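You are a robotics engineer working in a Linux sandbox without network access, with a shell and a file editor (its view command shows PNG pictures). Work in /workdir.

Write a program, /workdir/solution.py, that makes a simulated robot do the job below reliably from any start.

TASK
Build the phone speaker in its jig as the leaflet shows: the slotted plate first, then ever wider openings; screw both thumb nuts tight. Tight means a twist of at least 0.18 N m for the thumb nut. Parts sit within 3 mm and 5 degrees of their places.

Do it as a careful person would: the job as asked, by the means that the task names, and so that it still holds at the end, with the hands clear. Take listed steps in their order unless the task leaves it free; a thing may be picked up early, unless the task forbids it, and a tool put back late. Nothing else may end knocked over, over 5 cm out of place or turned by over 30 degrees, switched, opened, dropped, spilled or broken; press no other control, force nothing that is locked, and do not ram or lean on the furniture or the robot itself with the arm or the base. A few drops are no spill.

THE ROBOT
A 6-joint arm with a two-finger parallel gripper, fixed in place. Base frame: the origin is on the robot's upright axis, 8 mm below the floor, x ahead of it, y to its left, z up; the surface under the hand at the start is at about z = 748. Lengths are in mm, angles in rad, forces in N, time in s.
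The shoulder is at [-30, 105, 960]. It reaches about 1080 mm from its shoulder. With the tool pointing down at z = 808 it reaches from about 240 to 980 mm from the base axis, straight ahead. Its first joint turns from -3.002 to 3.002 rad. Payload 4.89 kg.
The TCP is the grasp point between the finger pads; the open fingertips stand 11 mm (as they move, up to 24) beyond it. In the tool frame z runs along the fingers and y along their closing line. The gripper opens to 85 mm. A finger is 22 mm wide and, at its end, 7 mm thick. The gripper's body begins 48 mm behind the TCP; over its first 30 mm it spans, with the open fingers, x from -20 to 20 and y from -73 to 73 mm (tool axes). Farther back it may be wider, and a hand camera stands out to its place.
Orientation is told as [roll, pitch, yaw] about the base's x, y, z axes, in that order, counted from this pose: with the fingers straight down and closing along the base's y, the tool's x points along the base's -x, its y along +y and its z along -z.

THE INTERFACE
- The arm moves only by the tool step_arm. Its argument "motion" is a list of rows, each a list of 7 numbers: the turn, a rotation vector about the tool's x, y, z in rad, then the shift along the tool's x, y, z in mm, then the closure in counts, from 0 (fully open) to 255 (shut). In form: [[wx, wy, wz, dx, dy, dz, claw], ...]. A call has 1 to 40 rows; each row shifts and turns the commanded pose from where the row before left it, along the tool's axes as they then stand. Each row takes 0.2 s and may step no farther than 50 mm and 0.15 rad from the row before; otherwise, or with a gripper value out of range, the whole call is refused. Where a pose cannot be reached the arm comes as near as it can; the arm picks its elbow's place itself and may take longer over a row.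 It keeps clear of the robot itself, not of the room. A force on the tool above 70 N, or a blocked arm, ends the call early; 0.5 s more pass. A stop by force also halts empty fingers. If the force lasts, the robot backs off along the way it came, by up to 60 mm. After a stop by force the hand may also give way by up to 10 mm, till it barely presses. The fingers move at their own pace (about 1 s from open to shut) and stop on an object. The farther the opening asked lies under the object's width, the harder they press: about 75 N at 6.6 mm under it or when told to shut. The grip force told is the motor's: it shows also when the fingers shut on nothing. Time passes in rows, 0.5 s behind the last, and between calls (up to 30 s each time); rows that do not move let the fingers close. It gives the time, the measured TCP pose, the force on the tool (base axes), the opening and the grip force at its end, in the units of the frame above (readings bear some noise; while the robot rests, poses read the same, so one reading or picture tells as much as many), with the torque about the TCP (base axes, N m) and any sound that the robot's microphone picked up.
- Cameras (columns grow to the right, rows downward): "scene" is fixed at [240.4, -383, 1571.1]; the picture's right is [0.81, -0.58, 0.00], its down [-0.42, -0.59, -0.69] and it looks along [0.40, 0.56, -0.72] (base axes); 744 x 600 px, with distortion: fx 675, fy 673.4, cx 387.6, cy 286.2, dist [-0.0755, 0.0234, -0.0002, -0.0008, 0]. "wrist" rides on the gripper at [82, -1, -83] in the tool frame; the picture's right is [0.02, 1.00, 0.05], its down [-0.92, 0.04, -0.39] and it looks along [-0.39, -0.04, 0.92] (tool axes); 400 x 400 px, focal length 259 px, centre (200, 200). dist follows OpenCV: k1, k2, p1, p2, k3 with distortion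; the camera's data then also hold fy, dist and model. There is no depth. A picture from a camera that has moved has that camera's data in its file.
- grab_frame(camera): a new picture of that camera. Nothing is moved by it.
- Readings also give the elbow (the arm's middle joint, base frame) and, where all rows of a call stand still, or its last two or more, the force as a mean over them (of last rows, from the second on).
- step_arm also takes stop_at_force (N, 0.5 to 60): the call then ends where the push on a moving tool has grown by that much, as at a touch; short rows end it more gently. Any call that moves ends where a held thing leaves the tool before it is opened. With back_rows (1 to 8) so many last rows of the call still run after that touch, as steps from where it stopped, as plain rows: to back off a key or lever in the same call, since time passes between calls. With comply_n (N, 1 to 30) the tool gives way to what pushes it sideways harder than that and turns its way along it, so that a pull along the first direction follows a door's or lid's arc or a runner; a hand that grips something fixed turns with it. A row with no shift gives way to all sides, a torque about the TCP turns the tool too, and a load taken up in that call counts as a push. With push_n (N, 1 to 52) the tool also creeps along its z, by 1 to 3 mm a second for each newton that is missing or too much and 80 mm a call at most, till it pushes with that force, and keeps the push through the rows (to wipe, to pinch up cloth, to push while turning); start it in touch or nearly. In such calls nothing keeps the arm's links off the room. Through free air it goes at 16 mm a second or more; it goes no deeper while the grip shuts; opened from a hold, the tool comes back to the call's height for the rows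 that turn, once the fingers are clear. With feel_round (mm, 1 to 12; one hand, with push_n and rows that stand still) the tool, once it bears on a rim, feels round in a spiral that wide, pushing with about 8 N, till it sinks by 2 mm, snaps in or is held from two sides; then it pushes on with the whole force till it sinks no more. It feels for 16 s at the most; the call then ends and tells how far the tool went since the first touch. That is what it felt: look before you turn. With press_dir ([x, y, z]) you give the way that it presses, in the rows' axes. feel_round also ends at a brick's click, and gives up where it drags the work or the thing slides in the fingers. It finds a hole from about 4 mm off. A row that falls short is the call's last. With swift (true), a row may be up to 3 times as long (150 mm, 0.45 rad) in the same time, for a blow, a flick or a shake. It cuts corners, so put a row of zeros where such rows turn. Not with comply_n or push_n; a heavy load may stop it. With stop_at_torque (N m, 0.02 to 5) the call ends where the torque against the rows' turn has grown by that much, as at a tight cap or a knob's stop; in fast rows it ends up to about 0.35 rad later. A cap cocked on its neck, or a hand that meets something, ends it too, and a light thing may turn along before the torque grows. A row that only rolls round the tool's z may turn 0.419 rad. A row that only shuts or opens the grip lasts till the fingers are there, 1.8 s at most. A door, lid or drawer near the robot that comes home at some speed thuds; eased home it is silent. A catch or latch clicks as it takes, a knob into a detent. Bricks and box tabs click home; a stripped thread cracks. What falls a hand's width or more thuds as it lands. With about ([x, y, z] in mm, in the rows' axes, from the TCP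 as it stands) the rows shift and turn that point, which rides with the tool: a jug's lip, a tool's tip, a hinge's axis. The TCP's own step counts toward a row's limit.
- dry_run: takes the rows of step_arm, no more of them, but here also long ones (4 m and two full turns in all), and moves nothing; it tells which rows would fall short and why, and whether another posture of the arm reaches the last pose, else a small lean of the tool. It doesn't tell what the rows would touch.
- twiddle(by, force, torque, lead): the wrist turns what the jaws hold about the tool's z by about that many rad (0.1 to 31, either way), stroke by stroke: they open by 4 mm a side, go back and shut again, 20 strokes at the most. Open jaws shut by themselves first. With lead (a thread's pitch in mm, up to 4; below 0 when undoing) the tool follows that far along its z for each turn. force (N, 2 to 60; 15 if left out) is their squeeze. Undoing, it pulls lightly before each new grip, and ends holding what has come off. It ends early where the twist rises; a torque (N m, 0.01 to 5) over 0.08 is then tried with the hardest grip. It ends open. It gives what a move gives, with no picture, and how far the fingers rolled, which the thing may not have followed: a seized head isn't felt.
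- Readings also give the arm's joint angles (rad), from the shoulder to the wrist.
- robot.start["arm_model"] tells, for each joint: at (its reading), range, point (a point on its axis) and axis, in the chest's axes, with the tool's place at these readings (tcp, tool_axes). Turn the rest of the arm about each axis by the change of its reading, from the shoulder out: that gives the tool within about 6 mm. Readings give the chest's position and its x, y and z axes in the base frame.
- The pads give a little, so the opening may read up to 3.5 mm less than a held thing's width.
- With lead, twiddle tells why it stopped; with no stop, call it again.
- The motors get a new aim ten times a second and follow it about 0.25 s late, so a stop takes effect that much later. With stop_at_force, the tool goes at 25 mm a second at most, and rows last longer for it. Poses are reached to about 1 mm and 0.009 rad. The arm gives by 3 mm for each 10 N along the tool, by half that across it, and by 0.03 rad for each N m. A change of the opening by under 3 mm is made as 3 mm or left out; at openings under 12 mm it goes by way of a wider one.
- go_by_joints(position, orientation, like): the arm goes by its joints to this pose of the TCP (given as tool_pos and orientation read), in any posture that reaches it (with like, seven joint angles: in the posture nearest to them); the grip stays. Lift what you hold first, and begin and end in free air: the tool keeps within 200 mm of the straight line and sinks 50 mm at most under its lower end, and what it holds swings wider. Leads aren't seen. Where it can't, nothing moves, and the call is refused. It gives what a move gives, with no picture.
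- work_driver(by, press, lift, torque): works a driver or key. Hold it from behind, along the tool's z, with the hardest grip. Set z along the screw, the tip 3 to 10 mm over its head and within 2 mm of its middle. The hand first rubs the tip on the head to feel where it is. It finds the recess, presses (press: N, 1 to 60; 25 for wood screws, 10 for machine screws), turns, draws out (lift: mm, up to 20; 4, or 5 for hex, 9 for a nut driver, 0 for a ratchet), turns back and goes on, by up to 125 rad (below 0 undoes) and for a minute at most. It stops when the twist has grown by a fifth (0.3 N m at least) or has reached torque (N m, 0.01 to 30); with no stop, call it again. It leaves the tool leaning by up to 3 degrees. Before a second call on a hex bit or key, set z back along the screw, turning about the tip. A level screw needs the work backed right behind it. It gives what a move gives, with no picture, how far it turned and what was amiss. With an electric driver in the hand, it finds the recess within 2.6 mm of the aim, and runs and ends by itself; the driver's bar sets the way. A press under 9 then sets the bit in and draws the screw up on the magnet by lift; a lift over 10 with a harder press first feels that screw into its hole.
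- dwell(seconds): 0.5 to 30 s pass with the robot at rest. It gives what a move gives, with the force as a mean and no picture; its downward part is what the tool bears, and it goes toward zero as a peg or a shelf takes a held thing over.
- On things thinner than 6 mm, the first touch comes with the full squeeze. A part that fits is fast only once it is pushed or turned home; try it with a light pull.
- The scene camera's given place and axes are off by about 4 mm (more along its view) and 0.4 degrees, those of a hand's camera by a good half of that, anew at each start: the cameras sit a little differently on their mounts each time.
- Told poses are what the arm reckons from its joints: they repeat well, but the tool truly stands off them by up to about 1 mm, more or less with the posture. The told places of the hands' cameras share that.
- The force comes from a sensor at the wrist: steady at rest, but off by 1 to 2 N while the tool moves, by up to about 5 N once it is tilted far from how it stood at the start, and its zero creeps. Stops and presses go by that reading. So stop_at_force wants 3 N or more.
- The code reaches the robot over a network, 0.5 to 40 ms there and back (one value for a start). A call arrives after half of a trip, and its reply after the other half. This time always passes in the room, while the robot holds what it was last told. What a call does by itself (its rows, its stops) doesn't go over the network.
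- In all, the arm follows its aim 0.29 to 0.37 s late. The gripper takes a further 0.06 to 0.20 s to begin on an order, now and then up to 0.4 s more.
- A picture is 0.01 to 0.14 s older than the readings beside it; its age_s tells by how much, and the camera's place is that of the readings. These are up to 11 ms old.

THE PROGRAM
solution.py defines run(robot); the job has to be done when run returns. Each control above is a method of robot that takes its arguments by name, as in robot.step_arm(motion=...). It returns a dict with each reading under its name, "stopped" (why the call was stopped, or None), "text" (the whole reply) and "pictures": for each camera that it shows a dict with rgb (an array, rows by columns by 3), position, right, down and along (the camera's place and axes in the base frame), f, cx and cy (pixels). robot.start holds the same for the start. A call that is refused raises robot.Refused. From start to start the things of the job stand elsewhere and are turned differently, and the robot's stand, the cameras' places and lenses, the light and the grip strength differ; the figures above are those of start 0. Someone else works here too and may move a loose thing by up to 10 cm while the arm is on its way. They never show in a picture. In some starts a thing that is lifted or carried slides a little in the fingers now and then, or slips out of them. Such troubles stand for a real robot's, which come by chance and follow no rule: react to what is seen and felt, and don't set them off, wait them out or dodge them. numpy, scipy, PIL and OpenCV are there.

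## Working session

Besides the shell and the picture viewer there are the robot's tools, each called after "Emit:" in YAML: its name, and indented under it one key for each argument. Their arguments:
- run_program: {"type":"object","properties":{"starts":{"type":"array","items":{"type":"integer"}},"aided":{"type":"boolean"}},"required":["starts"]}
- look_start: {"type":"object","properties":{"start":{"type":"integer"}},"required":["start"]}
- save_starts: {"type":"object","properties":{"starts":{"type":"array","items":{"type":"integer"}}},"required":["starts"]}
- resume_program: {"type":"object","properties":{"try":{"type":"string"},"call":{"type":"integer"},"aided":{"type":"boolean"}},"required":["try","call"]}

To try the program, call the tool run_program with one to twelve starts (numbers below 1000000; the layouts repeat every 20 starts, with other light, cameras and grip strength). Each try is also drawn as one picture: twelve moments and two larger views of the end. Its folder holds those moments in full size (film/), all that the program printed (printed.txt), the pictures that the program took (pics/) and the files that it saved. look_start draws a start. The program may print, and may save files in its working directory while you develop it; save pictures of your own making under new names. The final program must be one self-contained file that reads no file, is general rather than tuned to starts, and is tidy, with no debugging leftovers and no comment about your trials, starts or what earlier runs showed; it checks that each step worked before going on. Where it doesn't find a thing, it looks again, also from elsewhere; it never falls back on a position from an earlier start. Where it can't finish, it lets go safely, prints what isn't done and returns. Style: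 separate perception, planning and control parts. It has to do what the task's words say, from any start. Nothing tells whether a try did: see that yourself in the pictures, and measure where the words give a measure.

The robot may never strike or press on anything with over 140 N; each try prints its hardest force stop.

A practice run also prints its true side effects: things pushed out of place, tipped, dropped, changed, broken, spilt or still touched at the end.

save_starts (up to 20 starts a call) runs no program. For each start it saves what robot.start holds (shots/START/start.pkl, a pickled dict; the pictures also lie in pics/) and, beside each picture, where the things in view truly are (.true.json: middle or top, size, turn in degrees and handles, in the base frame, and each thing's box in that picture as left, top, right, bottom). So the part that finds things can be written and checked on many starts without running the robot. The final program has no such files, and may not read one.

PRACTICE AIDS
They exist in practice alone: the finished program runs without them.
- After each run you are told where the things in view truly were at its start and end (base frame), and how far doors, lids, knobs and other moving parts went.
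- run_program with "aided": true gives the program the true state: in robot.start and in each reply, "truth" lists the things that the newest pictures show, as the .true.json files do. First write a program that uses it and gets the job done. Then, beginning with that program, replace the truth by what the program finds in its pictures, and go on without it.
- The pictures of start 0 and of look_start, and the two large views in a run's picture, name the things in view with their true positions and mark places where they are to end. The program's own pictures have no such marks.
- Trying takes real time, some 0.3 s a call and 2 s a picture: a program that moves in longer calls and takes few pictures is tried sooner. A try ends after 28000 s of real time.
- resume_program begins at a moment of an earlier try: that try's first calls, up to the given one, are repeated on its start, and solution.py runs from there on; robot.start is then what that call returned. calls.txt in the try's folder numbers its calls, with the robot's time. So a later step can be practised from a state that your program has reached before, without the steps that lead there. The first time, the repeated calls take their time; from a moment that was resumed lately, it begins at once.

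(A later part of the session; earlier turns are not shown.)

```bash
cd /workdir && cat src/c_percept.py
```

```text
# ======================================================================================
# Perception
# ======================================================================================

SURE, LIKELY = 0.72, 0.55
LEVEL = (0.0, 0.0, 0.0, 1e9, 1e9, 0.0)
LEVEL_AND_UNTURNED = (0.0, 0.0, 0.0, 1e9, 1e9, 1e9)
SLIDING = (0.0, 0.0, 1e9, 1e9, 1e9, 1e9)


class View:
    """A picture with its camera. For the wrist camera, the pixels that show the gripper are masked."""

    def __init__(self, picture, tool=None, opening=FULL_OPENING, correction=Pose()):
        axes = np.stack([picture[name] for name in ("right", "down", "along")], axis=1)
        self.told = Pose(rotation(rotation_vector(axes)), np.array(picture["position"], float))
        self.camera = self.told @ correction
        self.tool = tool
        self.focal = np.array([picture["f"], picture.get("fy") or picture["f"]])
        self.centre = np.array([picture["cx"], picture["cy"]]) - 0.5
        self.distortion = picture.get("dist")
        self.image = cv2.GaussianBlur(np.asarray(picture["rgb"], np.float32), (0, 0), 0.6)
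        self.clear = np.zeros(self.image.shape[:2], np.uint8)
        self.clear[2:-2, 2:-2] = 1
        if tool is not None:
            for block in gripper_blocks(opening):
                corners = self.project(tool.apply(block)).round().astype(np.int32)
                cv2.fillConvexPoly(self.clear, cv2.convexHull(corners), 0)

    def project(self, points):
        local = self.camera.local(points)
        xy = np.clip(local[..., :2] / np.maximum(local[..., 2:], 1e-3), -5, 5)
        if self.distortion is not None:
            k1, k2, p1, p2, k3 = self.distortion
            x, y = xy[..., 0], xy[..., 1]
            r2 = x * x + y * y
            radial = 1 + r2 * (k1 + r2 * (k2 + r2 * k3))
            bent = np.stack([x * radial + 2 * p1 * x * y + p2 * (r2 + 2 * x * x),
                             y * radial + p1 * (r2 + 2 * y * y) + 2 * p2 * x * y], axis=-1)
            xy = np.where(r2[..., None] < 1.0, bent, xy)
        return xy * self.focal + self.centre

    def cast(self, points, height):
        """Where the lines of sight through these points meet a level plane."""
        sight = points - self.camera.p
        return self.camera.p + sight * (height - self.camera.p[2]) / sight[..., 2:]

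    def shows(self, pixels):
        index = np.clip(pixels.round().astype(int), 0, np.array(self.clear.shape[::-1]) - 1)
        return self.clear[index[..., 1], index[..., 0]] > 0

    def colours(self, pixels):
        grid = np.asarray(pixels, np.float32).reshape(-1, pixels.shape[-2], 2)
        values = cv2.remap(self.image, grid, None, cv2.INTER_CUBIC, borderMode=cv2.BORDER_REPLICATE)
        return np.maximum(values, 0).reshape(*pixels.shape[:-1], 3)


def colour_distance(colours, reference):
    """Difference of colours in which hue counts for more than shade."""
    ratio = np.log((colours + 8.0) / (reference + 8.0))
    shade = ratio.mean(axis=-1)
    return np.hypot(shade, 2.0 * np.linalg.norm(ratio - shade[..., None], axis=-1))


def level_grid(centre, radius, cell):
    x, y = np.meshgrid(*[np.arange(-radius, radius, cell)] * 2)
    return np.stack([x, y, np.zeros_like(x)], axis=-1) + centre


def peaks(scores, window, count):
    """The indices of the highest local maxima."""
    index = np.argwhere((scores == ndimage.maximum_filter(scores, window)) & (scores > 0.2))
    return index[np.argsort(-scores[tuple(index.T)])[:count]]


class EdgeMap:
    """The edges of a view, laid onto a level plane, for finding parts whose place is unknown."""

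    def __init__(self, view, centre, radius, cell=1.5):
        self.cell = cell
        self.places = level_grid(centre, radius, cell)
        pixels = view.project(self.places)
        seen = ndimage.binary_erosion(view.shows(pixels), iterations=2)
        smooth = cv2.GaussianBlur(np.log(view.colours(pixels) + 20.0), (0, 0), 0.7)
        gradient = (cv2.Sobel(smooth, cv2.CV_32F, 1, 0) + 1j * cv2.Sobel(smooth, cv2.CV_32F, 0, 1)) / 8
        doubled = (gradient ** 2).sum(axis=-1)
        directions = (doubled / (abs(doubled) + 0.08 ** 2) * seen).astype(np.complex64)
        self.spectrum = fft.fft2(directions, [fft.next_fast_len(n + int(PLATE_LENGTH / 2 / cell)) for n in seen.shape])

    def scores(self, points, normals):
        """For each place, how well the edges agree with an outline that is centred there."""
        cells = np.round(points / self.cell).astype(int)
        template = np.zeros_like(self.spectrum)
        np.add.at(template, (cells[:, 1], cells[:, 0]), (normals[:, 0] + 1j * normals[:, 1]) ** 2)
        scores = fft.ifft2(self.spectrum * fft.fft2(template).conj()).real / len(points)
        return scores[:len(self.places), :len(self.places)]

    def outlines(self, shape, scale, count, yaws=np.radians(np.arange(0, 180, 2.0))):
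        """The level poses at which the shape's edges fit best."""
        turns = [rotation(yaw * UP).T for yaw in yaws]
        scores = np.array([self.scores(scale * shape.points @ turn, shape.normals @ turn) for turn in turns])
        return [Pose.level(self.places[row, column], yaws[scores[:, row, column].argmax()])
                for row, column in peaks(scores.max(axis=0), 15, count)]


@dataclass
class EdgeMatch:
    """For the edge points of a part that a view shows: where the picture has them, and how clearly."""
    index: np.ndarray
    pixels: np.ndarray
    normals: np.ndarray
    offset: np.ndarray
    weight: np.ndarray


def match_edges(view, part, reach):
    """Looks across each edge, up to `reach` mm either way, for the place where the face's colour ends.

    A wall in view may have the face's shade, so its lower edge is accepted in place of its upper one.
    """
    points = part.place(part.shape.points)
    outward = part.shape.normals @ part.pose.R.T
    pixels = view.project(points)
    index = np.nonzero(view.shows(pixels))[0]
    face = view.project(part.place(part.shape.face))
    face = face[view.shows(face)]
    if len(index) < 12 or len(face) < 4:
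        return None
    points, outward, pixels = points[index], outward[index], pixels[index]
    tangents = unit(view.project(points + 0.2 * np.cross(part.pose.R[:, 2], outward)) - pixels)
    normals = tangents[:, ::-1] * [1, -1]
    normals *= np.sign(((view.project(points + 0.2 * outward) - pixels) * normals).sum(axis=1))[:, None]

    sight = view.camera.p - points
    spread = np.clip(reach * view.focal[0] / np.linalg.norm(sight, axis=1), 1.5, 30.0)
    wall = ((view.project(points - part.scale * part.shape.walls[index, None] * part.pose.R[:, 2]) - pixels) * normals).sum(axis=1)
    wall *= (wall > 2.0) & (wall < 40.0)
    steps = np.arange(-2 * np.ceil(spread.max()) - 6, 2 * np.ceil((spread + wall).max()) + 7) / 2
    profile = view.colours(pixels[:, None] + steps[None, :, None] * normals[:, None])
    colour = np.median(view.colours(face), axis=0)
    slope = np.linalg.norm(np.roll(profile, -1, 1) - np.roll(profile, 1, 1), axis=-1) / (np.linalg.norm(colour) + 20)
    likeness = 1 / (1 + (colour_distance(np.roll(profile, 4, 1), colour) / 0.35) ** 2)
    clarity = slope ** 2 / (slope ** 2 + 0.08 ** 2) * likeness
    beyond = np.where(steps > 0.65 * wall[:, None], wall[:, None], 0.0)
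    distance = abs(steps - beyond) / spread[:, None]
    crests = (slope >= np.roll(slope, 1, 1)) & (slope > np.roll(slope, -1, 1)) & (distance <= 1)
    score = clarity * crests * (1 - 0.4 * distance ** 2) * np.where(beyond > 0, 0.5, 1.0)
    rows, best = np.arange(len(index)), np.clip(score.argmax(axis=1), 2, len(steps) - 3)
    before, top, after = (slope[rows, best + k] for k in (-2, 0, 2))
    offset = steps[best] - beyond[rows, best]
    offset += np.clip(0.5 * (after - before) / np.maximum(2 * top - before - after, 1e-6), -0.5, 0.5)
    weight = np.where(score[rows, best] > 0, clarity[rows, best], 0.0)
    return EdgeMatch(index, pixels + offset[:, None] * normals, normals, offset, weight)


def edge_equations(view, part, match, tolerance):
    """Residuals in pixels, robust weights, and the derivatives by the part's pose, its scale and the camera's pose."""
    points = part.place(part.shape.points[match.index])
    local = view.camera.local(points)
    residual = ((view.project(points) - match.pixels) * match.normals).sum(axis=1)
    across = match.normals * view.focal / local[:, 2:]
    by_local = np.column_stack([across, -(across * local[:, :2]).sum(axis=1) / local[:, 2]])
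    by_point = by_local @ view.camera.R.T
    arm = points - part.pose.p
    by_pose = np.hstack([by_point, np.cross(arm, by_point)])
    by_scale = (by_point * arm).sum(axis=1) / part.scale
    by_camera = -np.hstack([by_local, np.cross(local, by_local)])
    outward = part.shape.normals[match.index] @ part.pose.R.T
    wall_in_view = (outward * (view.camera.p - points)).sum(axis=1) > 0
    soft = np.maximum(0.35, tolerance * view.focal[0] / local[:, 2])
    weight = match.weight * np.where(wall_in_view, 0.5, 1.0) / (1 + (residual / soft) ** 2) ** 2
    return residual, weight, by_pose, by_scale, by_camera


def nudged(pose, step):
    return Pose(rotation(step[3:6]) @ pose.R, pose.p + step[:3])


def edge_support(views, part):
    """The share of the part's edges in view that the pictures bear out, with each kind of edge counting alike."""
    found, shown = np.zeros(3), np.zeros(3)
    for view in views:
        match = match_edges(view, part, 0.8)
        if match is not None:
            limit = max(0.9, 0.55 * view.focal[0] / np.linalg.norm(view.camera.p - part.pose.p))
            section = part.shape.section[match.index]
            found += np.bincount(section, (abs(match.offset) < limit) & (match.weight > 0.15), 3)
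            shown += np.bincount(section, minlength=3)
    needed = 0.5 * np.bincount(part.shape.section, minlength=3)
    return float(np.average(found / np.maximum(np.maximum(shown, needed), 1), weights=(needed > 0) * [2, 2, 1]))


def fit_part(views, part, reaches=(6.0, 4.0, 2.0, 1.0, 0.8), stiffness=(0.0, 0.0, 0.0, 20.0, 20.0, 0.0)):
    """Pulls the part onto the edges in the views; `stiffness` holds it to its first pose, axis by axis."""
    start, prior = part.pose, np.diag(np.array(stiffness) + [1e-3, 1e-3, 1e-3, 1.0, 1.0, 1.0])
    for reach in reaches:
        matches = [(view, match_edges(view, part, reach)) for view in views]
        for tolerance in (reach, reach / 2, reach / 3, reach / 4):
            drift = np.concatenate([part.pose.p - start.p, rotation_vector(part.pose.R @ start.R.T)])
            normal, pull = prior.copy(), prior @ drift
            for view, match in matches:
                if match is not None:
                    residual, weight, by_pose, _, _ = edge_equations(view, part, match, tolerance)
                    normal += (by_pose.T * weight) @ by_pose
                    pull += (by_pose.T * weight) @ residual
            part = replace(part, pose=nudged(part.pose, -np.linalg.solve(normal, pull)))
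    return replace(part, support=edge_support(views, part))


def calibrate(views, parts, correction):
    """Fits all parts to all wrist views at once, along with the kit's scale and the camera's seat on its bracket.

    The unknowns are, in this order: the camera's correction, the scale, a widening of all faces by blur,
    each part's pose, and for each view how far the arm truly stood off its told place.
    """
    first_view = 8 + 6 * len(parts)
    sigma = np.concatenate([[2.5] * 3, [0.006] * 3, [1.0, 0.3], ([100.0] * 3 + [1.0] * 3) * len(parts),
                            [0.25] * (3 * len(views))])
    prior = (0.6 / sigma) ** 2
    blur, stand_off = 0.0, np.zeros((len(views), 3))
    for reach in (7.0, 5.0, 3.0, 2.0, 1.0, 0.8):
        matches = [(v, k, match_edges(view, part, reach)) for v, view in enumerate(views)
                   for k, part in enumerate(parts) if unit(view.camera.p - part.pose.p)[2] > 0.6]
        for tolerance in (reach, reach / 2, reach / 4):
            state = np.concatenate([correction.p, rotation_vector(correction.R), [0.0, blur],
                                    np.zeros(6 * len(parts)), stand_off.ravel()])
            normal, pull = np.diag(prior), prior * state
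            for v, k, match in matches:
                if match is None:
                    continue
                widened = replace(match, pixels=match.pixels - blur * match.normals)
                residual, weight, by_pose, by_scale, by_camera = edge_equations(views[v], parts[k], widened, tolerance)
                rows = np.column_stack([by_camera, by_scale, np.ones(len(weight)), by_pose, -by_pose[:, :3]])
                at = np.r_[0:8, 8 + 6 * k:14 + 6 * k, first_view + 3 * v:first_view + 3 * v + 3]
                normal[np.ix_(at, at)] += (rows.T * weight) @ rows
                pull[at] += (rows.T * weight) @ residual
            step = -np.linalg.solve(normal, pull)
            correction = correction @ Pose(rotation(step[3:6]), step[:3])
            blur += step[7]
            stand_off += step[first_view:].reshape(-1, 3)
            parts = [replace(part, pose=nudged(part.pose, step[8 + 6 * k:]), scale=part.scale + step[6])
                     for k, part in enumerate(parts)]
            for view, shift in zip(views, stand_off):
                view.camera = Pose(p=shift.copy()) @ view.told @ correction
    return correction, [replace(part, support=edge_support(views, part)) for part in parts]


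def identify_plate(views, pose, scale, shapes):
    """Of the given shapes, the one that fits best at about this pose."""
    outline = fit_part(views, Part(BLANK, pose, scale), (6.0, 4.0, 2.0, 1.0))
    guesses = [Part(shape, outline.pose, scale) for shape in shapes]
    if SLOTTED in shapes:
        guesses.append(Part(SLOTTED, outline.pose.turned(np.pi), scale))
    guesses.sort(key=lambda guess: -edge_support(views, guess))
    return max((fit_part(views, guess, (2.0, 1.0, 0.8)) for guess in guesses[:2]), key=lambda part: part.support)


def level_poses(view, centre, radius, scale):
    """Poses around a place at which the view may show a plate lying flat."""
    return EdgeMap(view, centre, radius).outlines(BLANK, scale, 13)


def leaning_poses(view, centre, radius, scale):
    """Poses around a place at which the view may show a plate leaning on something."""
    edges = EdgeMap(view, centre, radius, cell=2.5)
    stances = [Pose(rotation([0, pitch, 0]) @ rotation([roll, 0, 0]), height * UP) for pitch, roll, height in product(
        (0.0, 0.3, -0.3, 0.55, -0.55, 0.75, -0.75), (0.0, 0.5, -0.5, 0.8, -0.8), (-5, 20, 45, 70, 90))
        if height + BOARD_THICKNESS > 40 * abs(pitch)]
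    turns = [Pose.level(centre, yaw) for yaw in np.radians(np.arange(0, 180, 3.0))]
    rim, outward = scale * BLANK.points[BLANK.section == Shape.OUTER], BLANK.normals[BLANK.section == Shape.OUTER]

    def silhouette(pose):
        wall_in_view = (outward * (pose.local(view.camera.p) - rim)).sum(axis=1, keepdims=True) > 0
        edge = rim - wall_in_view * scale * BLANK.thickness * UP
        points, ahead = (view.cast(pose.apply(edge + step * np.cross(UP, outward)), centre[2]) for step in (0, 1))
        return points - view.cast(pose.p, centre[2]), unit(np.cross(ahead - points, UP))

    scores, choices = [], []
    for turn in turns:
        by_stance = np.array([edges.scores(*silhouette(turn @ stance)) for stance in stances])
        scores.append(by_stance.max(axis=0))
        choices.append(by_stance.argmax(axis=0))
    for k, row, column in peaks(np.array(scores), 5, 60):
        pose = turns[k] @ stances[choices[k][row, column]]
        shift = edges.places[row, column] - view.cast(pose.p, centre[2])
        sight = view.camera.local(view.cast(pose.apply(rim), centre[2]) + shift)
        _, vectors, places, _ = cv2.solvePnPGeneric(rim, sight[:, :2] / sight[:, 2:], np.eye(3), None, flags=cv2.SOLVEPNP_IPPE)
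        for vector, place in zip(vectors, places):
            if np.isfinite(vector).all():
                yield view.camera @ Pose(rotation(vector.ravel()), place.ravel())


def find_plates(view, poses, scale, shapes=tuple(PLATES), needed=SURE):
    """The plates that a view shows at about these poses, each in the pose that fits best."""
    found = sorted((identify_plate([view], pose, scale, shapes) for pose in poses), key=lambda plate: plate.support)
    return list({plate.shape: plate for plate in found if plate.support > needed}.values())


def find_nuts(view, centre, radius, scale):
    """The thumb nuts that a view shows lying flat around a place, the clearest first."""
    found = [fit_part([view], Part(NUT, pose, scale), (3.0, 2.0, 1.0, 0.8), LEVEL_AND_UNTURNED)
             for pose in EdgeMap(view, centre, radius).outlines(NUT, scale, 8, yaws=[0.0])]
    return sorted((nut for nut in found if nut.support > SURE and is_brass(face_colour(view, nut))),
                  key=lambda nut: -nut.support)


def fit_nut(views, nut, floors):
    """Refits a nut that lies flat. Its size tells its distance poorly, so it is set on a floor where that fits."""
    nut = fit_part(views[:1], nut, stiffness=LEVEL_AND_UNTURNED)
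    camera = views[0].camera.p
    options = []
    for floor in floors:
        position = camera + (nut.pose.p - camera) * (floor + nut.thickness - camera[2]) / (nut.pose.p - camera)[2]
        options.append(fit_part(views, replace(nut, pose=Pose(nut.pose.R, position)), (3.0, 1.5, 0.8), SLIDING))
    best = max(options, key=lambda option: option.support)
    free = fit_part(views, nut, stiffness=LEVEL_AND_UNTURNED)
    return best if best.support > free.support - 0.15 else free


def face_colour(view, part):
    return np.median(view.colours(view.project(part.place(part.shape.face))), axis=0)


def is_brass(colours):
    red, green, blue = np.moveaxis(colours + 4.0, -1, 0)
    return (green > 0.55 * red) & (green < 1.1 * red) & (blue < 0.55 * green)


def stud_evidence(view, back):
    """The share of both studs' length along which the picture shows something unlike what lies on either side."""
    shares = []
    for side in (-1, 1):
        axis = back.place([side * STUD_OFFSET, 0, 0]) + back.scale * np.linspace(10, STUD_HEIGHT - 2, 20)[:, None] * UP
        across = unit(np.cross(UP, view.camera.p - axis[0]))
        lines = axis + np.arange(-3, 3.1, 0.5)[:, None, None] * across
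        left, middle, right = (view.colours(view.project(lines + 6.0 * k * across)) for k in (-1, 0, 1))
        unlike = np.minimum(colour_distance(middle, left), colour_distance(middle, right))
        shares.append(((unlike > 0.25) & view.shows(view.project(lines))).mean(axis=1).max())
    return min(shares)


def centred_on_colour(view, part):
    """The part, slid to where its outline best parts the face's colour from other colours; support tells how well."""
    shifts = np.array(list(product(np.arange(-20.0, 20.1, 1.0), np.arange(-10.0, 10.1, 1.0), [0.0])))
    colour = face_colour(view, part)
    inside, outside = (np.minimum(2.0 * colour_distance(view.colours(view.project(
        part.place(shifts[:, None] + part.shape.points + gap * part.shape.normals))), colour), 1.0) for gap in (-3, 3))
    score = (outside - inside).mean(axis=1)
    return replace(part, pose=Pose(part.pose.R, part.place(shifts[score.argmax()])), support=float(score.max()))


def find_back(view, centre, radius, scale):
    """The speaker's back: a plate's outline with two studs standing on it. None if the view doesn't show it."""
    guesses = [centred_on_colour(view, Part(BACK, pose, scale))
               for pose in EdgeMap(view, centre, radius).outlines(BACK, scale, 50)]
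    found = [fit_part([view], guess, (2.5, 1.5, 1.0), LEVEL) for guess in guesses if guess.support > 0.25]
    found = [replace(back, support=back.support * stud_evidence(view, back)) for back in found]
    return max((back for back in found if back.support > 0.4), key=lambda back: back.support, default=None)


def contrast(view, points, steps):
    """The squared difference of the log colours at a step before and behind each point."""
    before, behind = (np.log(view.colours(view.project(points + way * steps)) + 8.0) for way in (-1, 1))
    return ((before - behind) ** 2).sum(axis=-1)


def find_stud(view, tip, scale):
    """The middle of a stud's chamfered end near `tip`, seen from above. None if there is none."""
    centres = level_grid(tip, 5.0, 0.1).reshape(-1, 1, 3)
    ring = np.pad(circle_edge((0, 0), 1.0, 32)[:, :2], ((0, 0), (0, 1)))
    score = 0.0
    for radius in (STUD_END_RADIUS, STUD_RADIUS):
        across, along = (contrast(view, centres + scale * radius * ring, 0.3 * way) for way in (ring, np.cross(UP, ring)))
        score += ((across - along) / (across + along + 0.05 ** 2)).mean(axis=1) / 2
    return centres[score.argmax(), 0] if score.max() > 0.4 else None


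def clutter(view, lines):
    """The share of these short lines on which the picture shows something lighter or darker than the ground."""
    shade = np.log(view.colours(view.project(lines)).mean(axis=-1) + 8.0)
    return float((abs(shade - np.median(shade, axis=1, keepdims=True)).max(axis=1) > 0.3).mean())


def size_factor(sightings):
    """How much larger the plates are than was assumed, from (view, plate) pairs that show them from several places."""
    factors = []
    for (view_a, a), (view_b, b) in combinations(sightings, 2):
        baseline = view_b.camera.p - view_a.camera.p
        if a.shape is b.shape and np.linalg.norm(baseline) > 150:
            apparent = baseline + a.pose.p - b.pose.p
            factors.append(baseline @ apparent / (apparent @ apparent))
    return float(np.median(factors)) if factors else 1.0


def resized(view, part, factor):
    """The part that looks the same in this view but is larger, and so farther away, by a factor."""
    position = view.camera.p + factor * (part.pose.p - view.camera.p)
    return replace(part, pose=Pose(part.pose.R, position), scale=factor * part.scale)
```

```bash
cd /workdir && cat src/d_plan.py src/e_arm.py
```

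```text
# ======================================================================================
# Planning
# ======================================================================================

WRIST_LIMIT = 2.85


def tool_pose(position, yaw, lean=0.0):
    """The tool pointing down; a lean above zero turns the wrist camera toward the vertical."""
    return Pose(rotation(yaw * UP) @ FINGERS_DOWN @ rotation([0, lean, 0]), np.array(position, float))


def arm_heading(position):
    """About the angle of the arm's first joint when the tool is at this position."""
    x, y = position[0] - 60.0, position[1]
    return np.arctan2(y, x) - np.arcsin(min(1.0, 135.0 / np.hypot(x, y)))


def wrist_turn(pose):
    """About how far the arm's last joint stands from the middle of its range at this tool pose."""
    return wrap(pose.yaw + np.pi - arm_heading(pose.p))


def within_reach(pose):
    """The pose, drawn toward the robot if the arm would have to stretch fully for it."""
    wrist = pose.apply(-242.0 * UP) - [60.0, 0.0, 960.0]
    reach = np.hypot(np.sqrt(790.0 ** 2 - wrist[2] ** 2) + 100.0, 135.0)
    return Pose(pose.R, pose.p - max(0.0, np.hypot(*wrist[:2]) - reach) * unit(wrist * [1, 1, 0]))


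def interpolate(start, end, step):
    """Poses along the straight line to `end`, turning the way that keeps the last joint within its range."""
    sweep = wrist_turn(end) - wrist_turn(start) + wrap(arm_heading(end.p) - arm_heading(start.p))
    lean = rotation_vector(start.R.T @ rotation(-sweep * UP) @ end.R)
    turn = 0.13
    count = int(np.ceil(max(1, np.linalg.norm(end.p - start.p) / step, (abs(sweep) + np.linalg.norm(lean)) / turn)))
    return [Pose(rotation(share * sweep * UP) @ start.R @ rotation(share * lean), start.p + share * (end.p - start.p))
            for share in np.arange(1, count + 1) / count]


def viewpoint(mount, target, distance, yaw, lean=0.15):
    """The tool pose from which the wrist camera has the target in the middle of its unobstructed field."""
    camera = tool_pose(np.zeros(3), yaw, lean) @ mount
    return within_reach(tool_pose(target - camera.apply(distance * unit(np.array([0.0, -0.25, 1.0]))), yaw, lean))


def overhead(mount, target, distance, yaw):
    """The upright tool pose that puts the wrist camera straight above the target."""
    return tool_pose(target + distance * UP, yaw).shifted(*-mount.p)


def tool_yaw(pose):
    return wrap(pose.yaw + np.pi)


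@dataclass(frozen=True)
class Box:
    pose: Pose
    low: np.ndarray
    high: np.ndarray

    def distance(self, points):
        local = self.pose.local(points)
        beyond = np.maximum(self.low - local, local - self.high)
        return float((np.linalg.norm(np.maximum(beyond, 0), axis=1) + np.minimum(beyond.max(axis=1), 0)).min())


@dataclass
class Bench:
    """What is known of the work. The jig's frame lies on the speaker's back, with y pointing away from the robot."""
    jig: Pose
    scale: float
    loose: list
    stack: list = field(default_factory=list)

    def place(self, point):
        return self.jig.apply(self.scale * np.asarray(point, float))

    def stud_tip(self, side):
        return self.place([side * STUD_OFFSET, 0, STUD_HEIGHT])

    def seat(self, shape):
        """The next part at the height where it belongs."""
        height = sum(plate.thickness for plate in [*self.stack, shape])
        return Part(shape, self.jig.raised(self.scale * height), self.scale)

    def stroke_yaw(self, side):
        """The tool's yaw over this stud that leaves the wrist the longest clockwise turn."""
        return arm_heading(self.stud_tip(side)) + WRIST_LIMIT

    @property
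    def heading(self):
        return self.jig.yaw + np.pi / 2

    @property
    def board_height(self):
        return self.jig.p[2] - self.scale * BACK.thickness

    @property
    def floors(self):
        """The heights of the board and of the table under it."""
        return self.board_height, self.board_height - self.scale * BOARD_THICKNESS

    @property
    def travel_height(self):
        return self.stud_tip(1)[2] + 55.0

    def note(self, parts):
        """Takes in newer sightings of loose parts."""
        for part in parts:
            self.loose = [old for old in self.loose if not same_thing(old, part)] + [part]

    def forget(self, part):
        self.loose = [old for old in self.loose if not same_thing(old, part)]

    def obstacles(self):
        """Boxes around the loose parts, the jig's fences, the stack, its studs and the leaflet behind the board."""
        x, y = PLATE_LENGTH / 2, PLATE_WIDTH / 2
        blocks = [(part.pose, part.shape.points.min(axis=0) - part.shape.thickness * UP, part.shape.points.max(axis=0))
                  for part in self.loose]
        blocks += [(self.jig, (-x - 9, -y - 9, -BACK.thickness), (x + 9, y + 9, RISER_HEIGHT - BACK.thickness)),
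                   (self.jig, (-x, -y, -BACK.thickness), (x, y, sum(plate.thickness for plate in self.stack)))]
        blocks += [(self.jig, (at - 4, -4, 0), (at + 4, 4, STUD_HEIGHT)) for at in (-STUD_OFFSET, STUD_OFFSET)]
        leaflet = Pose(self.jig.R @ rotation([-0.45, 0, 0]), self.place([0, 238, -BACK.thickness - BOARD_THICKNESS]))
        blocks.append((leaflet, (-280, 0, 0), (280, 50, 320)))
        return [Box(pose, self.scale * np.array(low), self.scale * np.array(high)) for pose, low, high in blocks]


def same_thing(a, b):
    return a.shape is b.shape and (a.shape is not NUT or np.linalg.norm((a.pose.p - b.pose.p)[:2]) < 20)


@dataclass(frozen=True)
class Grasp:
    """A pinch: `pose` has the tool's axes and lies on the part's top face, midway between the fingers."""
    pose: Pose
    width: float
    opening: float
    depth: float
    cost: float

    def tool(self, depth, opening):
        """The tool pose that puts the fingertips this far below the part's top face."""
        return self.pose.shifted(z=depth - fingertip_reach(opening))

    @property
    def sweep(self):
        """Lines along the fingertips, side by side over the ground that they pass as they close."""
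        across = np.linspace(self.width / 2 + 3, self.opening / 2 + FINGER_THICKNESS + 1, 7)
        return self.pose.apply([[(x, y, self.depth) for x in range(-13, 14, 2)] for y in (*-across[::-1], *across)])

    def likeness(self, other):
        """1 if both put the fingers in the same places, and less the more they differ."""
        return max(np.exp(-abs(self.sweep - sweep).max() / 10) for sweep in (other.sweep, other.sweep[::-1, ::-1]))


def plate_pinches(shape):
    """Where a plate can be pinched across its width, as (x, low y, high y, cost)."""
    edge = PLATE_WIDTH / 2
    if shape is SLOTTED:
        return [(0, -edge, NOTCH[3][1], 0)] + [(x, -edge, NOTCH[2][1], 3) for x in (-25, 25)]
    end, rail, _ = shape.points[shape.section == Shape.OPENING].max(axis=0)
    shifts = range(-30, 31, 10)
    return ([(x, -edge, edge, abs(x) / 15) for x in shifts]
            + [(x, *span, 3 + abs(x) / 15) for x in shifts if abs(x) + 15 < end for span in ((-edge, -rail), (rail, edge))])


def grasp_options(part):
    if part.shape is NUT:
        pinches, turns, depths = [(0, -NUT_RADIUS, NUT_RADIUS, 0)], np.radians(range(0, 360, 15)), (-3.0, -7.0)
    else:
        pinches, turns, depths = plate_pinches(part.shape), (0.0, np.pi), (3.0, -1.5)
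    for (x, low, high, cost), turn, (gap, tight), (overhang, shallow) in product(
            pinches, turns, ((6.0, 0.0), (3.0, 1.5)), zip(depths, (0.0, 2.0))):
        pose = Pose(part.pose.R @ FINGERS_DOWN, part.place([x, (low + high) / 2, 0])).turned(turn)
        width = part.scale * (high - low)
        yield Grasp(pose, width, width + 2 * gap, part.thickness + overhang, cost + tight + shallow)


def choose_grasp(part, obstacles, failures, view=None):
    """The grasp with room for the hand that is unlike those that failed; a view shows what else is in the way."""
    def cost(grasp):
        tool = grasp.tool(grasp.depth, grasp.opening)
        hand = tool.apply(gripper_points(grasp.opening))
        room = min(box.distance(hand) for box in obstacles)
        turn = wrist_turn(tool)
        return (grasp.cost + 2.0 * max(0.0, 4.0 - room) + 0.3 * abs(turn - 0.7) + 100.0 * (abs(turn) > WRIST_LIMIT)
                + (3.0 * (grasp.depth - 6.0) * clutter(view, grasp.sweep) if view else 0.0)
                + 8.0 * sum(grasp.likeness(failure) for failure in failures))

    return min(grasp_options(part), key=cost)


def aiming_offsets():
    """Sideways shifts to try, in this order, when a hole doesn't find its stud."""
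    ring = [(1, 0), (-1, 0), (0, 1), (0, -1), (1, 1), (-1, -1), (1, -1), (-1, 1), (2, 0), (-2, 0)]
    return [1.3 * np.array([x, y, 0.0]) for x, y in [(0, 0), (0, 0), *ring]]


# ======================================================================================
# Control
# ======================================================================================

class StepFailed(Exception):
    """A step did not work; the hand is left in a state from which the step can be tried again."""


class Arm:
    """Moves the tool to poses in the base frame and keeps the newest readings."""

    def __init__(self, robot):
        self.robot = robot
        self.reading = robot.start
        self.aim = self.pose
        self.claw = self.counts(self.opening)
        self.correction = Pose()
        self.mount = self.pose.inverse() @ self.look().told

    @property
    def pose(self):
        turn = Rotation.from_euler("xyz", self.reading["orientation"]).as_matrix()
        return Pose(turn @ FINGERS_DOWN, np.array(self.reading["tool_pos"], float))

    @property
    def twist(self):
        return float(self.reading["torque"][2])

    @property
    def room_to_roll(self):
        return WRIST_LIMIT - float(self.reading["joint angles"][-1])

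    @property
    def opening(self):
        return float(self.reading["grip_width"])

    @property
    def holding(self):
        return self.reading["grip_force"] > 10 and self.opening > 2

    @staticmethod
    def counts(opening):
        return int(np.clip(round(255 * (1 - opening / FULL_OPENING)), 0, 255))

    def look(self):
        picture = self.robot.grab_frame(camera="wrist")["pictures"]["wrist"]
        return View(picture, self.pose, self.opening, self.correction)

    def look_from_scene(self):
        return View(self.robot.grab_frame(camera="scene")["pictures"]["scene"])

    def move(self, *waypoints, step=35.0, **options):
        """Goes through the waypoints; returns False if the arm was stopped on the way."""
        poses = [self.aim]
        for waypoint in waypoints:
            poses += interpolate(poses[-1], waypoint, step)
        changes = [before.inverse() @ after for before, after in zip(poses, poses[1:])]
        rows = [[*rotation_vector(change.R).tolist(), *change.p.tolist(), self.claw] for change in changes]
        for first in range(0, len(rows), 40):
            self.reading = self.robot.step_arm(motion=rows[first:first + 40], **options)
            if self.reading["stopped"] or "out of reach" in self.reading["text"]:
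                self.aim = self.pose
                return False
        self.aim = poses[-1]
        return True

    def go(self, *waypoints):
        """Like move, in free air. Rows are relative, so errors add up on the way; they are made up for at the end."""
        if not self.move(*waypoints):
            return False
        error = self.aim.inverse() @ self.pose
        if np.linalg.norm(error.p) < 2.0 and np.linalg.norm(rotation_vector(error.R)) < 0.02:
            return True
        self.aim = self.pose
        return self.move(waypoints[-1])

    def settle(self, goal, tolerance=0.45):
        """Goes to a nearby pose and corrects the aim until the measured pose agrees with it."""
        self.move(goal)
        for _ in range(5):
            shift, turn = goal.p - self.pose.p, rotation_vector(goal.R @ self.pose.R.T)
            miss = goal.apply(20 * UP) - self.pose.apply(20 * UP)
            if np.linalg.norm(miss[:2]) + 40 * abs(turn[2]) < tolerance and abs(shift[2]) < 1.0:
                break
            self.move(nudged(self.aim, 0.6 * np.concatenate([miss[:2], shift[2:], turn])))

    def feel(self, goal, force, step=5.0):
        """Goes slowly toward a pose; returns True if the tool touched something first."""
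        arrived = self.move(goal, step=step, stop_at_force=force)
        self.aim = Pose(goal.R, self.aim.p)
        return not arrived

    def set_opening(self, opening):
        self.claw = self.counts(opening)
        self.move(self.aim)

    def roll(self, angle, step=0.35, **options):
        """Turns the tool clockwise about its own axis; returns False if it was stopped on the way."""
        count = int(np.ceil(angle / step))
        self.reading = self.robot.step_arm(motion=[[0, 0, angle / count, 0, 0, 0, self.claw]] * count, **options)
        self.aim = self.pose if self.reading["stopped"] else Pose(self.aim.turned(angle).R, self.pose.p)
        return not self.reading["stopped"]
```

```bash
cd /workdir && cat src/f_task.py
```

```text
def likely_places(arm):
    """Where to look for the jig: first where the scene camera shows plates, then all over the arm's front."""
    height = 770.0
    plates = find_plates(arm.look_from_scene(), [600.0, 0.0, height], 750.0, USUAL_SCALE)
    if plates:
        middle = np.mean([plate.pose.p[:2] for plate in plates], axis=0)
        for nearer in (60.0, 160.0):
            yield np.array([*middle - nearer * unit(middle), height])
    for heading in (0.0, 0.45, 0.9, -0.45, -0.9):
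        yield np.array([620.0 * np.cos(heading), 620.0 * np.sin(heading), height])


def find_jig(arm):
    """Returns a view from high above the board and the speaker's back as that view shows it."""
    for place in likely_places(arm):
        goal = viewpoint(arm.mount, place, 420.0, np.arctan2(place[1], place[0]))
        arm.move(arm.aim.at_height(goal.p[2]), goal)
        view = arm.look()
        plates = max((find_plates(view, place + rise * UP, 400.0, USUAL_SCALE) for rise in (0, -20, 20)), key=len)
        if plates:
            place[2] = np.median([plate.pose.p[2] for plate in plates]) - 4.0
            back = find_back(view, place, 330.0, USUAL_SCALE)
            if back:
                away = back.pose.R[:2, 1] @ back.pose.p[:2] > 0
                return view, back if away else replace(back, pose=back.pose.turned(np.pi))
    raise StepFailed("the jig was not found")


def survey(arm):
    """Finds the jig and the loose parts, calibrates the wrist camera on them and takes the height by touch."""
    overview, back = find_jig(arm)
    bench = Bench(back.pose, USUAL_SCALE, [])
    views = [overview]
    for x in (-225, 225, 0):
        arm.move(viewpoint(arm.mount, bench.place([x, 70, 0]), 320.0, bench.heading))
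        views.append(arm.look())
    sightings = [(view, plate) for view in views for plate in find_plates(view, bench.place([0, 90, 4]), 400.0, USUAL_SCALE)]
    factor = size_factor(sightings)
    bench.note(resized(view, plate, factor) for view, plate in sorted(sightings, key=lambda pair: pair[1].support))
    back = resized(overview, back, factor)
    for turn in (-np.pi / 2, np.pi / 2):
        arm.move(tool_pose(back.pose.p + 140 * UP, bench.heading + turn))
        views.append(arm.look())
    arm.correction, (*plates, back) = calibrate(views, [*bench.loose, back], Pose())
    bench = Bench(Pose.level(back.pose.p, back.pose.yaw), back.scale, [])

    arm.claw = arm.counts(25.0)
    touch = tool_pose(bench.jig.p + fingertip_reach(25.0) * UP, bench.heading + np.pi / 2)
    arm.move(touch.raised(30))
    if not arm.feel(touch.raised(10), 4) and not arm.feel(touch.raised(-10), 4, step=1.0):
        raise StepFailed("the fingers did not find the speaker's back")
    bench.jig = bench.jig.at_height(arm.pose.p[2] - fingertip_reach(arm.opening))
    arm.move(arm.aim.at_height(bench.travel_height))

    undersides = [plate.pose.p[2] - plate.thickness for plate in plates]
    error = bench.board_height + bench.scale * RISER_HEIGHT - np.percentile(undersides, 65)
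    arm.correction = Pose(p=-error * arm.mount.R[2]) @ arm.correction
    nuts = [nut for view in views[1:4] for nut in find_nuts(view, bench.place([0, 90, 2]), 450.0, bench.scale)]
    bench.note(replace(part, pose=part.pose.raised(error)) for part in [*plates, *nuts])
    return bench


class Builder:
    """Carries out the leaflet's steps and checks each of them."""
    ATTEMPTS = 7
    TWIST = 0.26

    def __init__(self, arm, bench):
        self.arm, self.bench = arm, bench
        self.failed_grasps = []

    def travel(self, goal):
        """Goes to a pose by way of a height that clears the studs."""
        up, over = (within_reach(pose.at_height(max(pose.p[2], self.bench.travel_height))) for pose in (self.arm.aim, goal))
        if not self.arm.go(up, up, over, over, goal):
            raise StepFailed(self.arm.reading["stopped"] or "a place is out of the arm's reach")

    def look_from(self, pose):
        self.travel(pose)
        return self.arm.look()

    def require_hold(self):
        if not self.arm.holding:
            raise StepFailed("the part left the fingers")

    def search(self, shape, near):
        """Returns a loose part of this shape, looking around for one if none is known."""
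        bench = self.bench
        spots = [(0, 60), (-240, 60), (240, 60), (240, -120), (0, -120), (-240, -120), (-450, 60), (450, 60)]
        places = [near, *sorted((bench.place([x, y, 0]) for x, y in spots), key=lambda at: np.linalg.norm(at - near))]
        while not any(part.shape is shape for part in bench.loose):
            if not places:
                raise StepFailed(f"the {shape.name} was not found")
            place = np.array([*places.pop(0)[:2], bench.board_height])
            self.arm.claw = 0
            view = self.look_from(viewpoint(self.arm.mount, place, 340.0, bench.heading))
            for height in (40, -10, 15):
                if shape is NUT:
                    found = find_nuts(view, place + height * UP, 330.0, bench.scale)
                else:
                    found = find_plates(view, place + height * UP, 330.0, bench.scale, PLATES[len(bench.stack):])
                bench.note(found)
        return min((part for part in bench.loose if part.shape is shape), key=lambda part: np.linalg.norm(part.pose.p - near))

    def refit(self, views, part):
        """The loose part as these close views show it."""
        part = fit_nut(views, part, self.bench.floors) if part.shape is NUT else fit_part(views, part)
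        if edge_support(views[-1:], part) < LIKELY:
            raise StepFailed(f"the {part.shape.name} is no longer where it was")
        return part

    def pick(self, part):
        """Grips a loose part; returns it with its pose in the tool's frame."""
        arm, bench = self.arm, self.bench
        bench.forget(part)
        grasp = choose_grasp(part, bench.obstacles(), self.failed_grasps)
        arm.claw = arm.counts(grasp.opening)
        above = self.look_from(viewpoint(arm.mount, part.pose.p, 230.0, tool_yaw(grasp.pose), lean=0.0))
        part = self.refit([above], part)
        grasp = choose_grasp(part, bench.obstacles(), self.failed_grasps, above)
        arm.claw = arm.counts(grasp.opening)
        seen = self.refit([above, self.look_from(grasp.tool(-30.0, grasp.opening))], part)
        grasp, part = replace(grasp, pose=seen.pose @ part.pose.inverse() @ grasp.pose), seen

        self.failed_grasps.append(grasp)
        depth = grasp.depth
        if arm.feel(grasp.tool(depth, grasp.opening), 5):
            depth = grasp.pose.local(arm.pose.p)[2] + fingertip_reach(grasp.opening) - 1.0
        if depth < 4.5:
            raise StepFailed("something is in the fingers' way")
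        arm.settle(grasp.tool(depth, grasp.width), 0.8)
        arm.set_opening(grasp.width - 7.0)
        if not arm.holding or abs(arm.opening - grasp.width + 1.0) > 3.0:
            arm.set_opening(grasp.opening)
            raise StepFailed(f"the fingers did not close on the {part.shape.name}")
        self.failed_grasps.clear()
        in_hand = arm.pose.inverse() @ part.pose
        centring = Pose(p=np.array([0.0, -arm.pose.local(grasp.pose.p)[1], 0.0]))
        return replace(part, pose=centring @ in_hand)

    def measure_stud(self, side, yaw):
        """Looks straight down on a stud and moves the jig's frame to agree with it."""
        bench = self.bench
        for distance in (130.0, 130.0, 160.0):
            tip = bench.stud_tip(side)
            found = find_stud(self.look_from(overhead(self.arm.mount, tip, distance, yaw)), tip, bench.scale)
            if found is not None:
                bench.jig = Pose(bench.jig.R, bench.jig.p + found - tip)
                if np.linalg.norm(found - tip) < 3.0:
                    return
        raise StepFailed("a stud is not where the jig should hold it")

    def look_at_held_plate(self, held):
        self.require_hold()
        view, tool = self.arm.look(), self.arm.pose
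        best = fit_part([view], replace(held, pose=tool @ held.pose))
        for pitch, slide in product((0.1, -0.1, 0.2, -0.2, 0.35, -0.35, 0.0), (0, -9, 9)):
            if best.support < SURE:
                slid = Pose(rotation([0, pitch, 0]) @ held.pose.R, held.pose.p + [slide, 0, 0])
                best = max(best, fit_part([view], replace(held, pose=tool @ slid)), key=lambda part: part.support)
        if best.support < LIKELY:
            raise StepFailed("the plate cannot be made out in the fingers")
        return replace(best, pose=tool.inverse() @ best.pose)

    def lower_onto_studs(self, held):
        arm, bench = self.arm, self.bench
        if held.shape is not SLOTTED and held.pose.R[0, 0] < 0:
            held = replace(held, pose=held.pose.turned(np.pi))
        on_tips = bench.jig.at_height(bench.stud_tip(1)[2] + held.thickness)
        self.travel(on_tips.raised(25) @ held.pose.inverse())
        held = self.look_at_held_plate(held)
        for offset in aiming_offsets():
            arm.settle(on_tips.shifted(*offset).raised(2.5) @ held.pose.inverse())
            self.require_hold()
            arm.feel(arm.aim.raised(-11), 6, step=1.0)
            held = self.look_at_held_plate(held)
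            holes = (arm.pose @ held.pose).apply([[-STUD_OFFSET, 0, 0], [STUD_OFFSET, 0, 0]])
            if holes[:, 2].max() < on_tips.p[2] - 4.5:
                break
            arm.move(arm.aim.raised(on_tips.p[2] + 3 - holes[:, 2].min()))
        else:
            raise StepFailed("the holes did not find the studs")

        overhang = max(0.0, fingertip_reach(arm.opening) - held.pose.p[2] - held.thickness)
        bottom = arm.pose.p[2] + bench.seat(held.shape).pose.p[2] - (arm.pose @ held.pose).p[2] + overhang + 1.0
        for _ in range(3):
            if not arm.feel(arm.aim.at_height(bottom), 12) or not arm.holding:
                break
        arm.set_opening(arm.opening + 7.0)

    def is_seated(self, shape):
        """Checks by eye that the plate lies on the stack, and presses it down if it hangs on the studs."""
        arm, bench = self.arm, self.bench
        for _ in range(3):
            seat = bench.seat(shape)
            arm.move(arm.aim.at_height(max(arm.aim.p[2], bench.stud_tip(1)[2] + 45)))
            arm.claw = 0
            view = self.look_from(overhead(arm.mount, bench.stud_tip(1), 130.0, bench.heading + np.pi / 2))
            plate = fit_part([view], seat, (3.0, 2.0, 1.0, 0.8))
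            offset = seat.pose.inverse() @ plate.pose
            if plate.support > LIKELY and np.linalg.norm(offset.p) < 4.0 and abs(offset.R[2, 0]) < 0.035:
                bench.jig = Pose.level(bench.jig.p, plate.pose.yaw)
                return True
            rises = np.arange(6.0, bench.stud_tip(1)[2] - seat.pose.p[2] + 6.0, 6.0)
            plate = max([plate, *(fit_part([view], replace(seat, pose=seat.pose.raised(rise))) for rise in rises)],
                        key=lambda part: part.support)
            offset = seat.pose.inverse() @ plate.pose
            if plate.support < SURE or np.linalg.norm(offset.p[:2]) > 4.0 or offset.p[2] < 0:
                return False
            arm.claw = arm.counts(bench.scale * PLATE_WIDTH - 2 * FINGER_THICKNESS)
            self.travel(tool_pose(plate.pose.p + 35 * UP, bench.heading + np.pi / 2))
            arm.feel(arm.aim.at_height(seat.pose.p[2] + 20), 15)
        return False

    def let_go(self, place):
        """Sets down whatever the fingers hold, over a free place, and lifts the hand."""
        arm = self.arm
        if arm.holding:
            with suppress(StepFailed):
                self.travel(place.raised(30))
                arm.feel(place.raised(-30), 5)
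        arm.set_opening(arm.opening + 8.0)
        arm.move(arm.aim.at_height(max(arm.aim.p[2], self.bench.travel_height)))

    def add_plate(self, shape):
        near = self.bench.jig.p
        for _ in range(self.ATTEMPTS):
            self.measure_stud(1, self.bench.heading + np.pi / 2)
            part = self.search(shape, near)
            try:
                held = self.pick(part)
            except StepFailed:
                near = part.pose.p
                continue
            origin = self.arm.pose
            try:
                self.lower_onto_studs(held)
            except StepFailed:
                self.let_go(origin)
            near = self.arm.pose.p
            if self.is_seated(shape):
                self.bench.stack.append(shape)
                return
        raise StepFailed(f"the {shape.name} could not be put on")

    def start_thread(self, held, side):
        """Lowers the nut until it stands deeper than it does on the stud's end, and gives it its first turn."""
        arm, bench = self.arm, self.bench
        on_end = tool_pose(bench.stud_tip(side) + held.thickness * UP, bench.stroke_yaw(side)).shifted(*-held.pose.p)
        self.travel(on_end.raised(12))

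        def touch_height(offset):
            self.require_hold()
            arm.settle(on_end.shifted(*offset).raised(2.5), 0.6)
            touched = arm.feel(arm.aim.raised(-9), 4, step=0.6)
            self.require_hold()
            if not touched:
                raise StepFailed("the nut missed the stud")
            return arm.pose.p[2]

        on_end = on_end.at_height(touch_height([0, 4.5, 0]))
        for offset in aiming_offsets():
            arm.move(arm.aim.at_height(on_end.p[2] + 2.5))
            if touch_height(offset) < on_end.p[2] - 0.35:
                arm.roll(arm.room_to_roll, step=0.2, push_n=4, stop_at_torque=0.15)
                if arm.pose.p[2] < on_end.p[2] - 1.2:
                    arm.set_opening(arm.opening + 10.0)
                    return
        raise StepFailed("the nut did not find its stud")

    def nut_is_on(self, side):
        """Checks by eye for a nut on this stud, and moves the jig's frame to agree with it."""
        bench, tip = self.bench, self.bench.stud_tip(side)
        view = self.look_from(overhead(self.arm.mount, tip, 140.0, bench.stroke_yaw(side)))
        nut = fit_part([view], Part(NUT, Pose(p=tip + 10 * UP), bench.scale), (4.0, 2.0, 1.0, 0.8), LEVEL_AND_UNTURNED)
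        shift = (nut.pose.p - tip) * [1, 1, 0]
        if nut.support < LIKELY or np.linalg.norm(shift) > 4.0 or not is_brass(face_colour(view, nut)):
            return False
        bench.jig = Pose(bench.jig.R, bench.jig.p + shift)
        return True

    def tighten(self, side):
        """Runs the nut down stroke by stroke, then turns on in small steps until the twist is reached."""
        arm, bench = self.arm, self.bench
        width = 2 * NUT_RADIUS * bench.scale
        top = bench.stud_tip(side) + bench.scale * (NUT_HEIGHT - 2.6) * UP
        seated = bench.seat(NUT).pose.p[2]
        for _ in range(12):
            grip = tool_pose(top + (fingertip_reach(width) - 10.0 * bench.scale) * UP, bench.stroke_yaw(side))
            arm.claw = arm.counts(width + 10.0)
            if np.linalg.norm(arm.aim.p - grip.p) > 10:
                self.travel(grip.raised(18))
                arm.feel(grip, 5)
            arm.settle(grip, 0.9)
            idle = arm.twist
            arm.set_opening(width - 9.0)
            self.require_hold()
            room = arm.room_to_roll
            arm.roll(room, push_n=4, stop_at_torque=0.12)
            while arm.holding and arm.room_to_roll > 0.1 and arm.twist - idle < self.TWIST:
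                arm.roll(0.1, step=0.05)
            tight = arm.twist - idle >= self.TWIST
            top[2] = max(seated, top[2] - bench.scale * THREAD_PITCH * (room - arm.room_to_roll) / (2 * np.pi))
            arm.set_opening(width + 10.0)
            if tight and top[2] < seated + 1.5:
                return
            if tight:
                raise StepFailed("the nut binds before it is down")
        raise StepFailed("the nut turns without getting tight")

    def add_nut(self, side):
        near = self.bench.stud_tip(side)
        for _ in range(self.ATTEMPTS):
            if self.nut_is_on(side):
                with suppress(StepFailed):
                    return self.tighten(side)
                continue
            self.measure_stud(side, self.bench.stroke_yaw(side))
            part = self.search(NUT, near)
            try:
                held = self.pick(part)
            except StepFailed:
                near = part.pose.p
                continue
            origin = self.arm.pose
            try:
                self.start_thread(held, side)
            except StepFailed:
                self.let_go(origin)
            near = self.arm.pose.p
        raise StepFailed("a thumb nut could not be screwed on")


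def run(robot):
    arm = Arm(robot)
    builder = Builder(arm, survey(arm))
    for shape in PLATES[len(builder.bench.stack):]:
        builder.add_plate(shape)
    for side in (1, -1):
        builder.add_nut(side)
    builder.travel(arm.aim.raised(150))
    return builder
```

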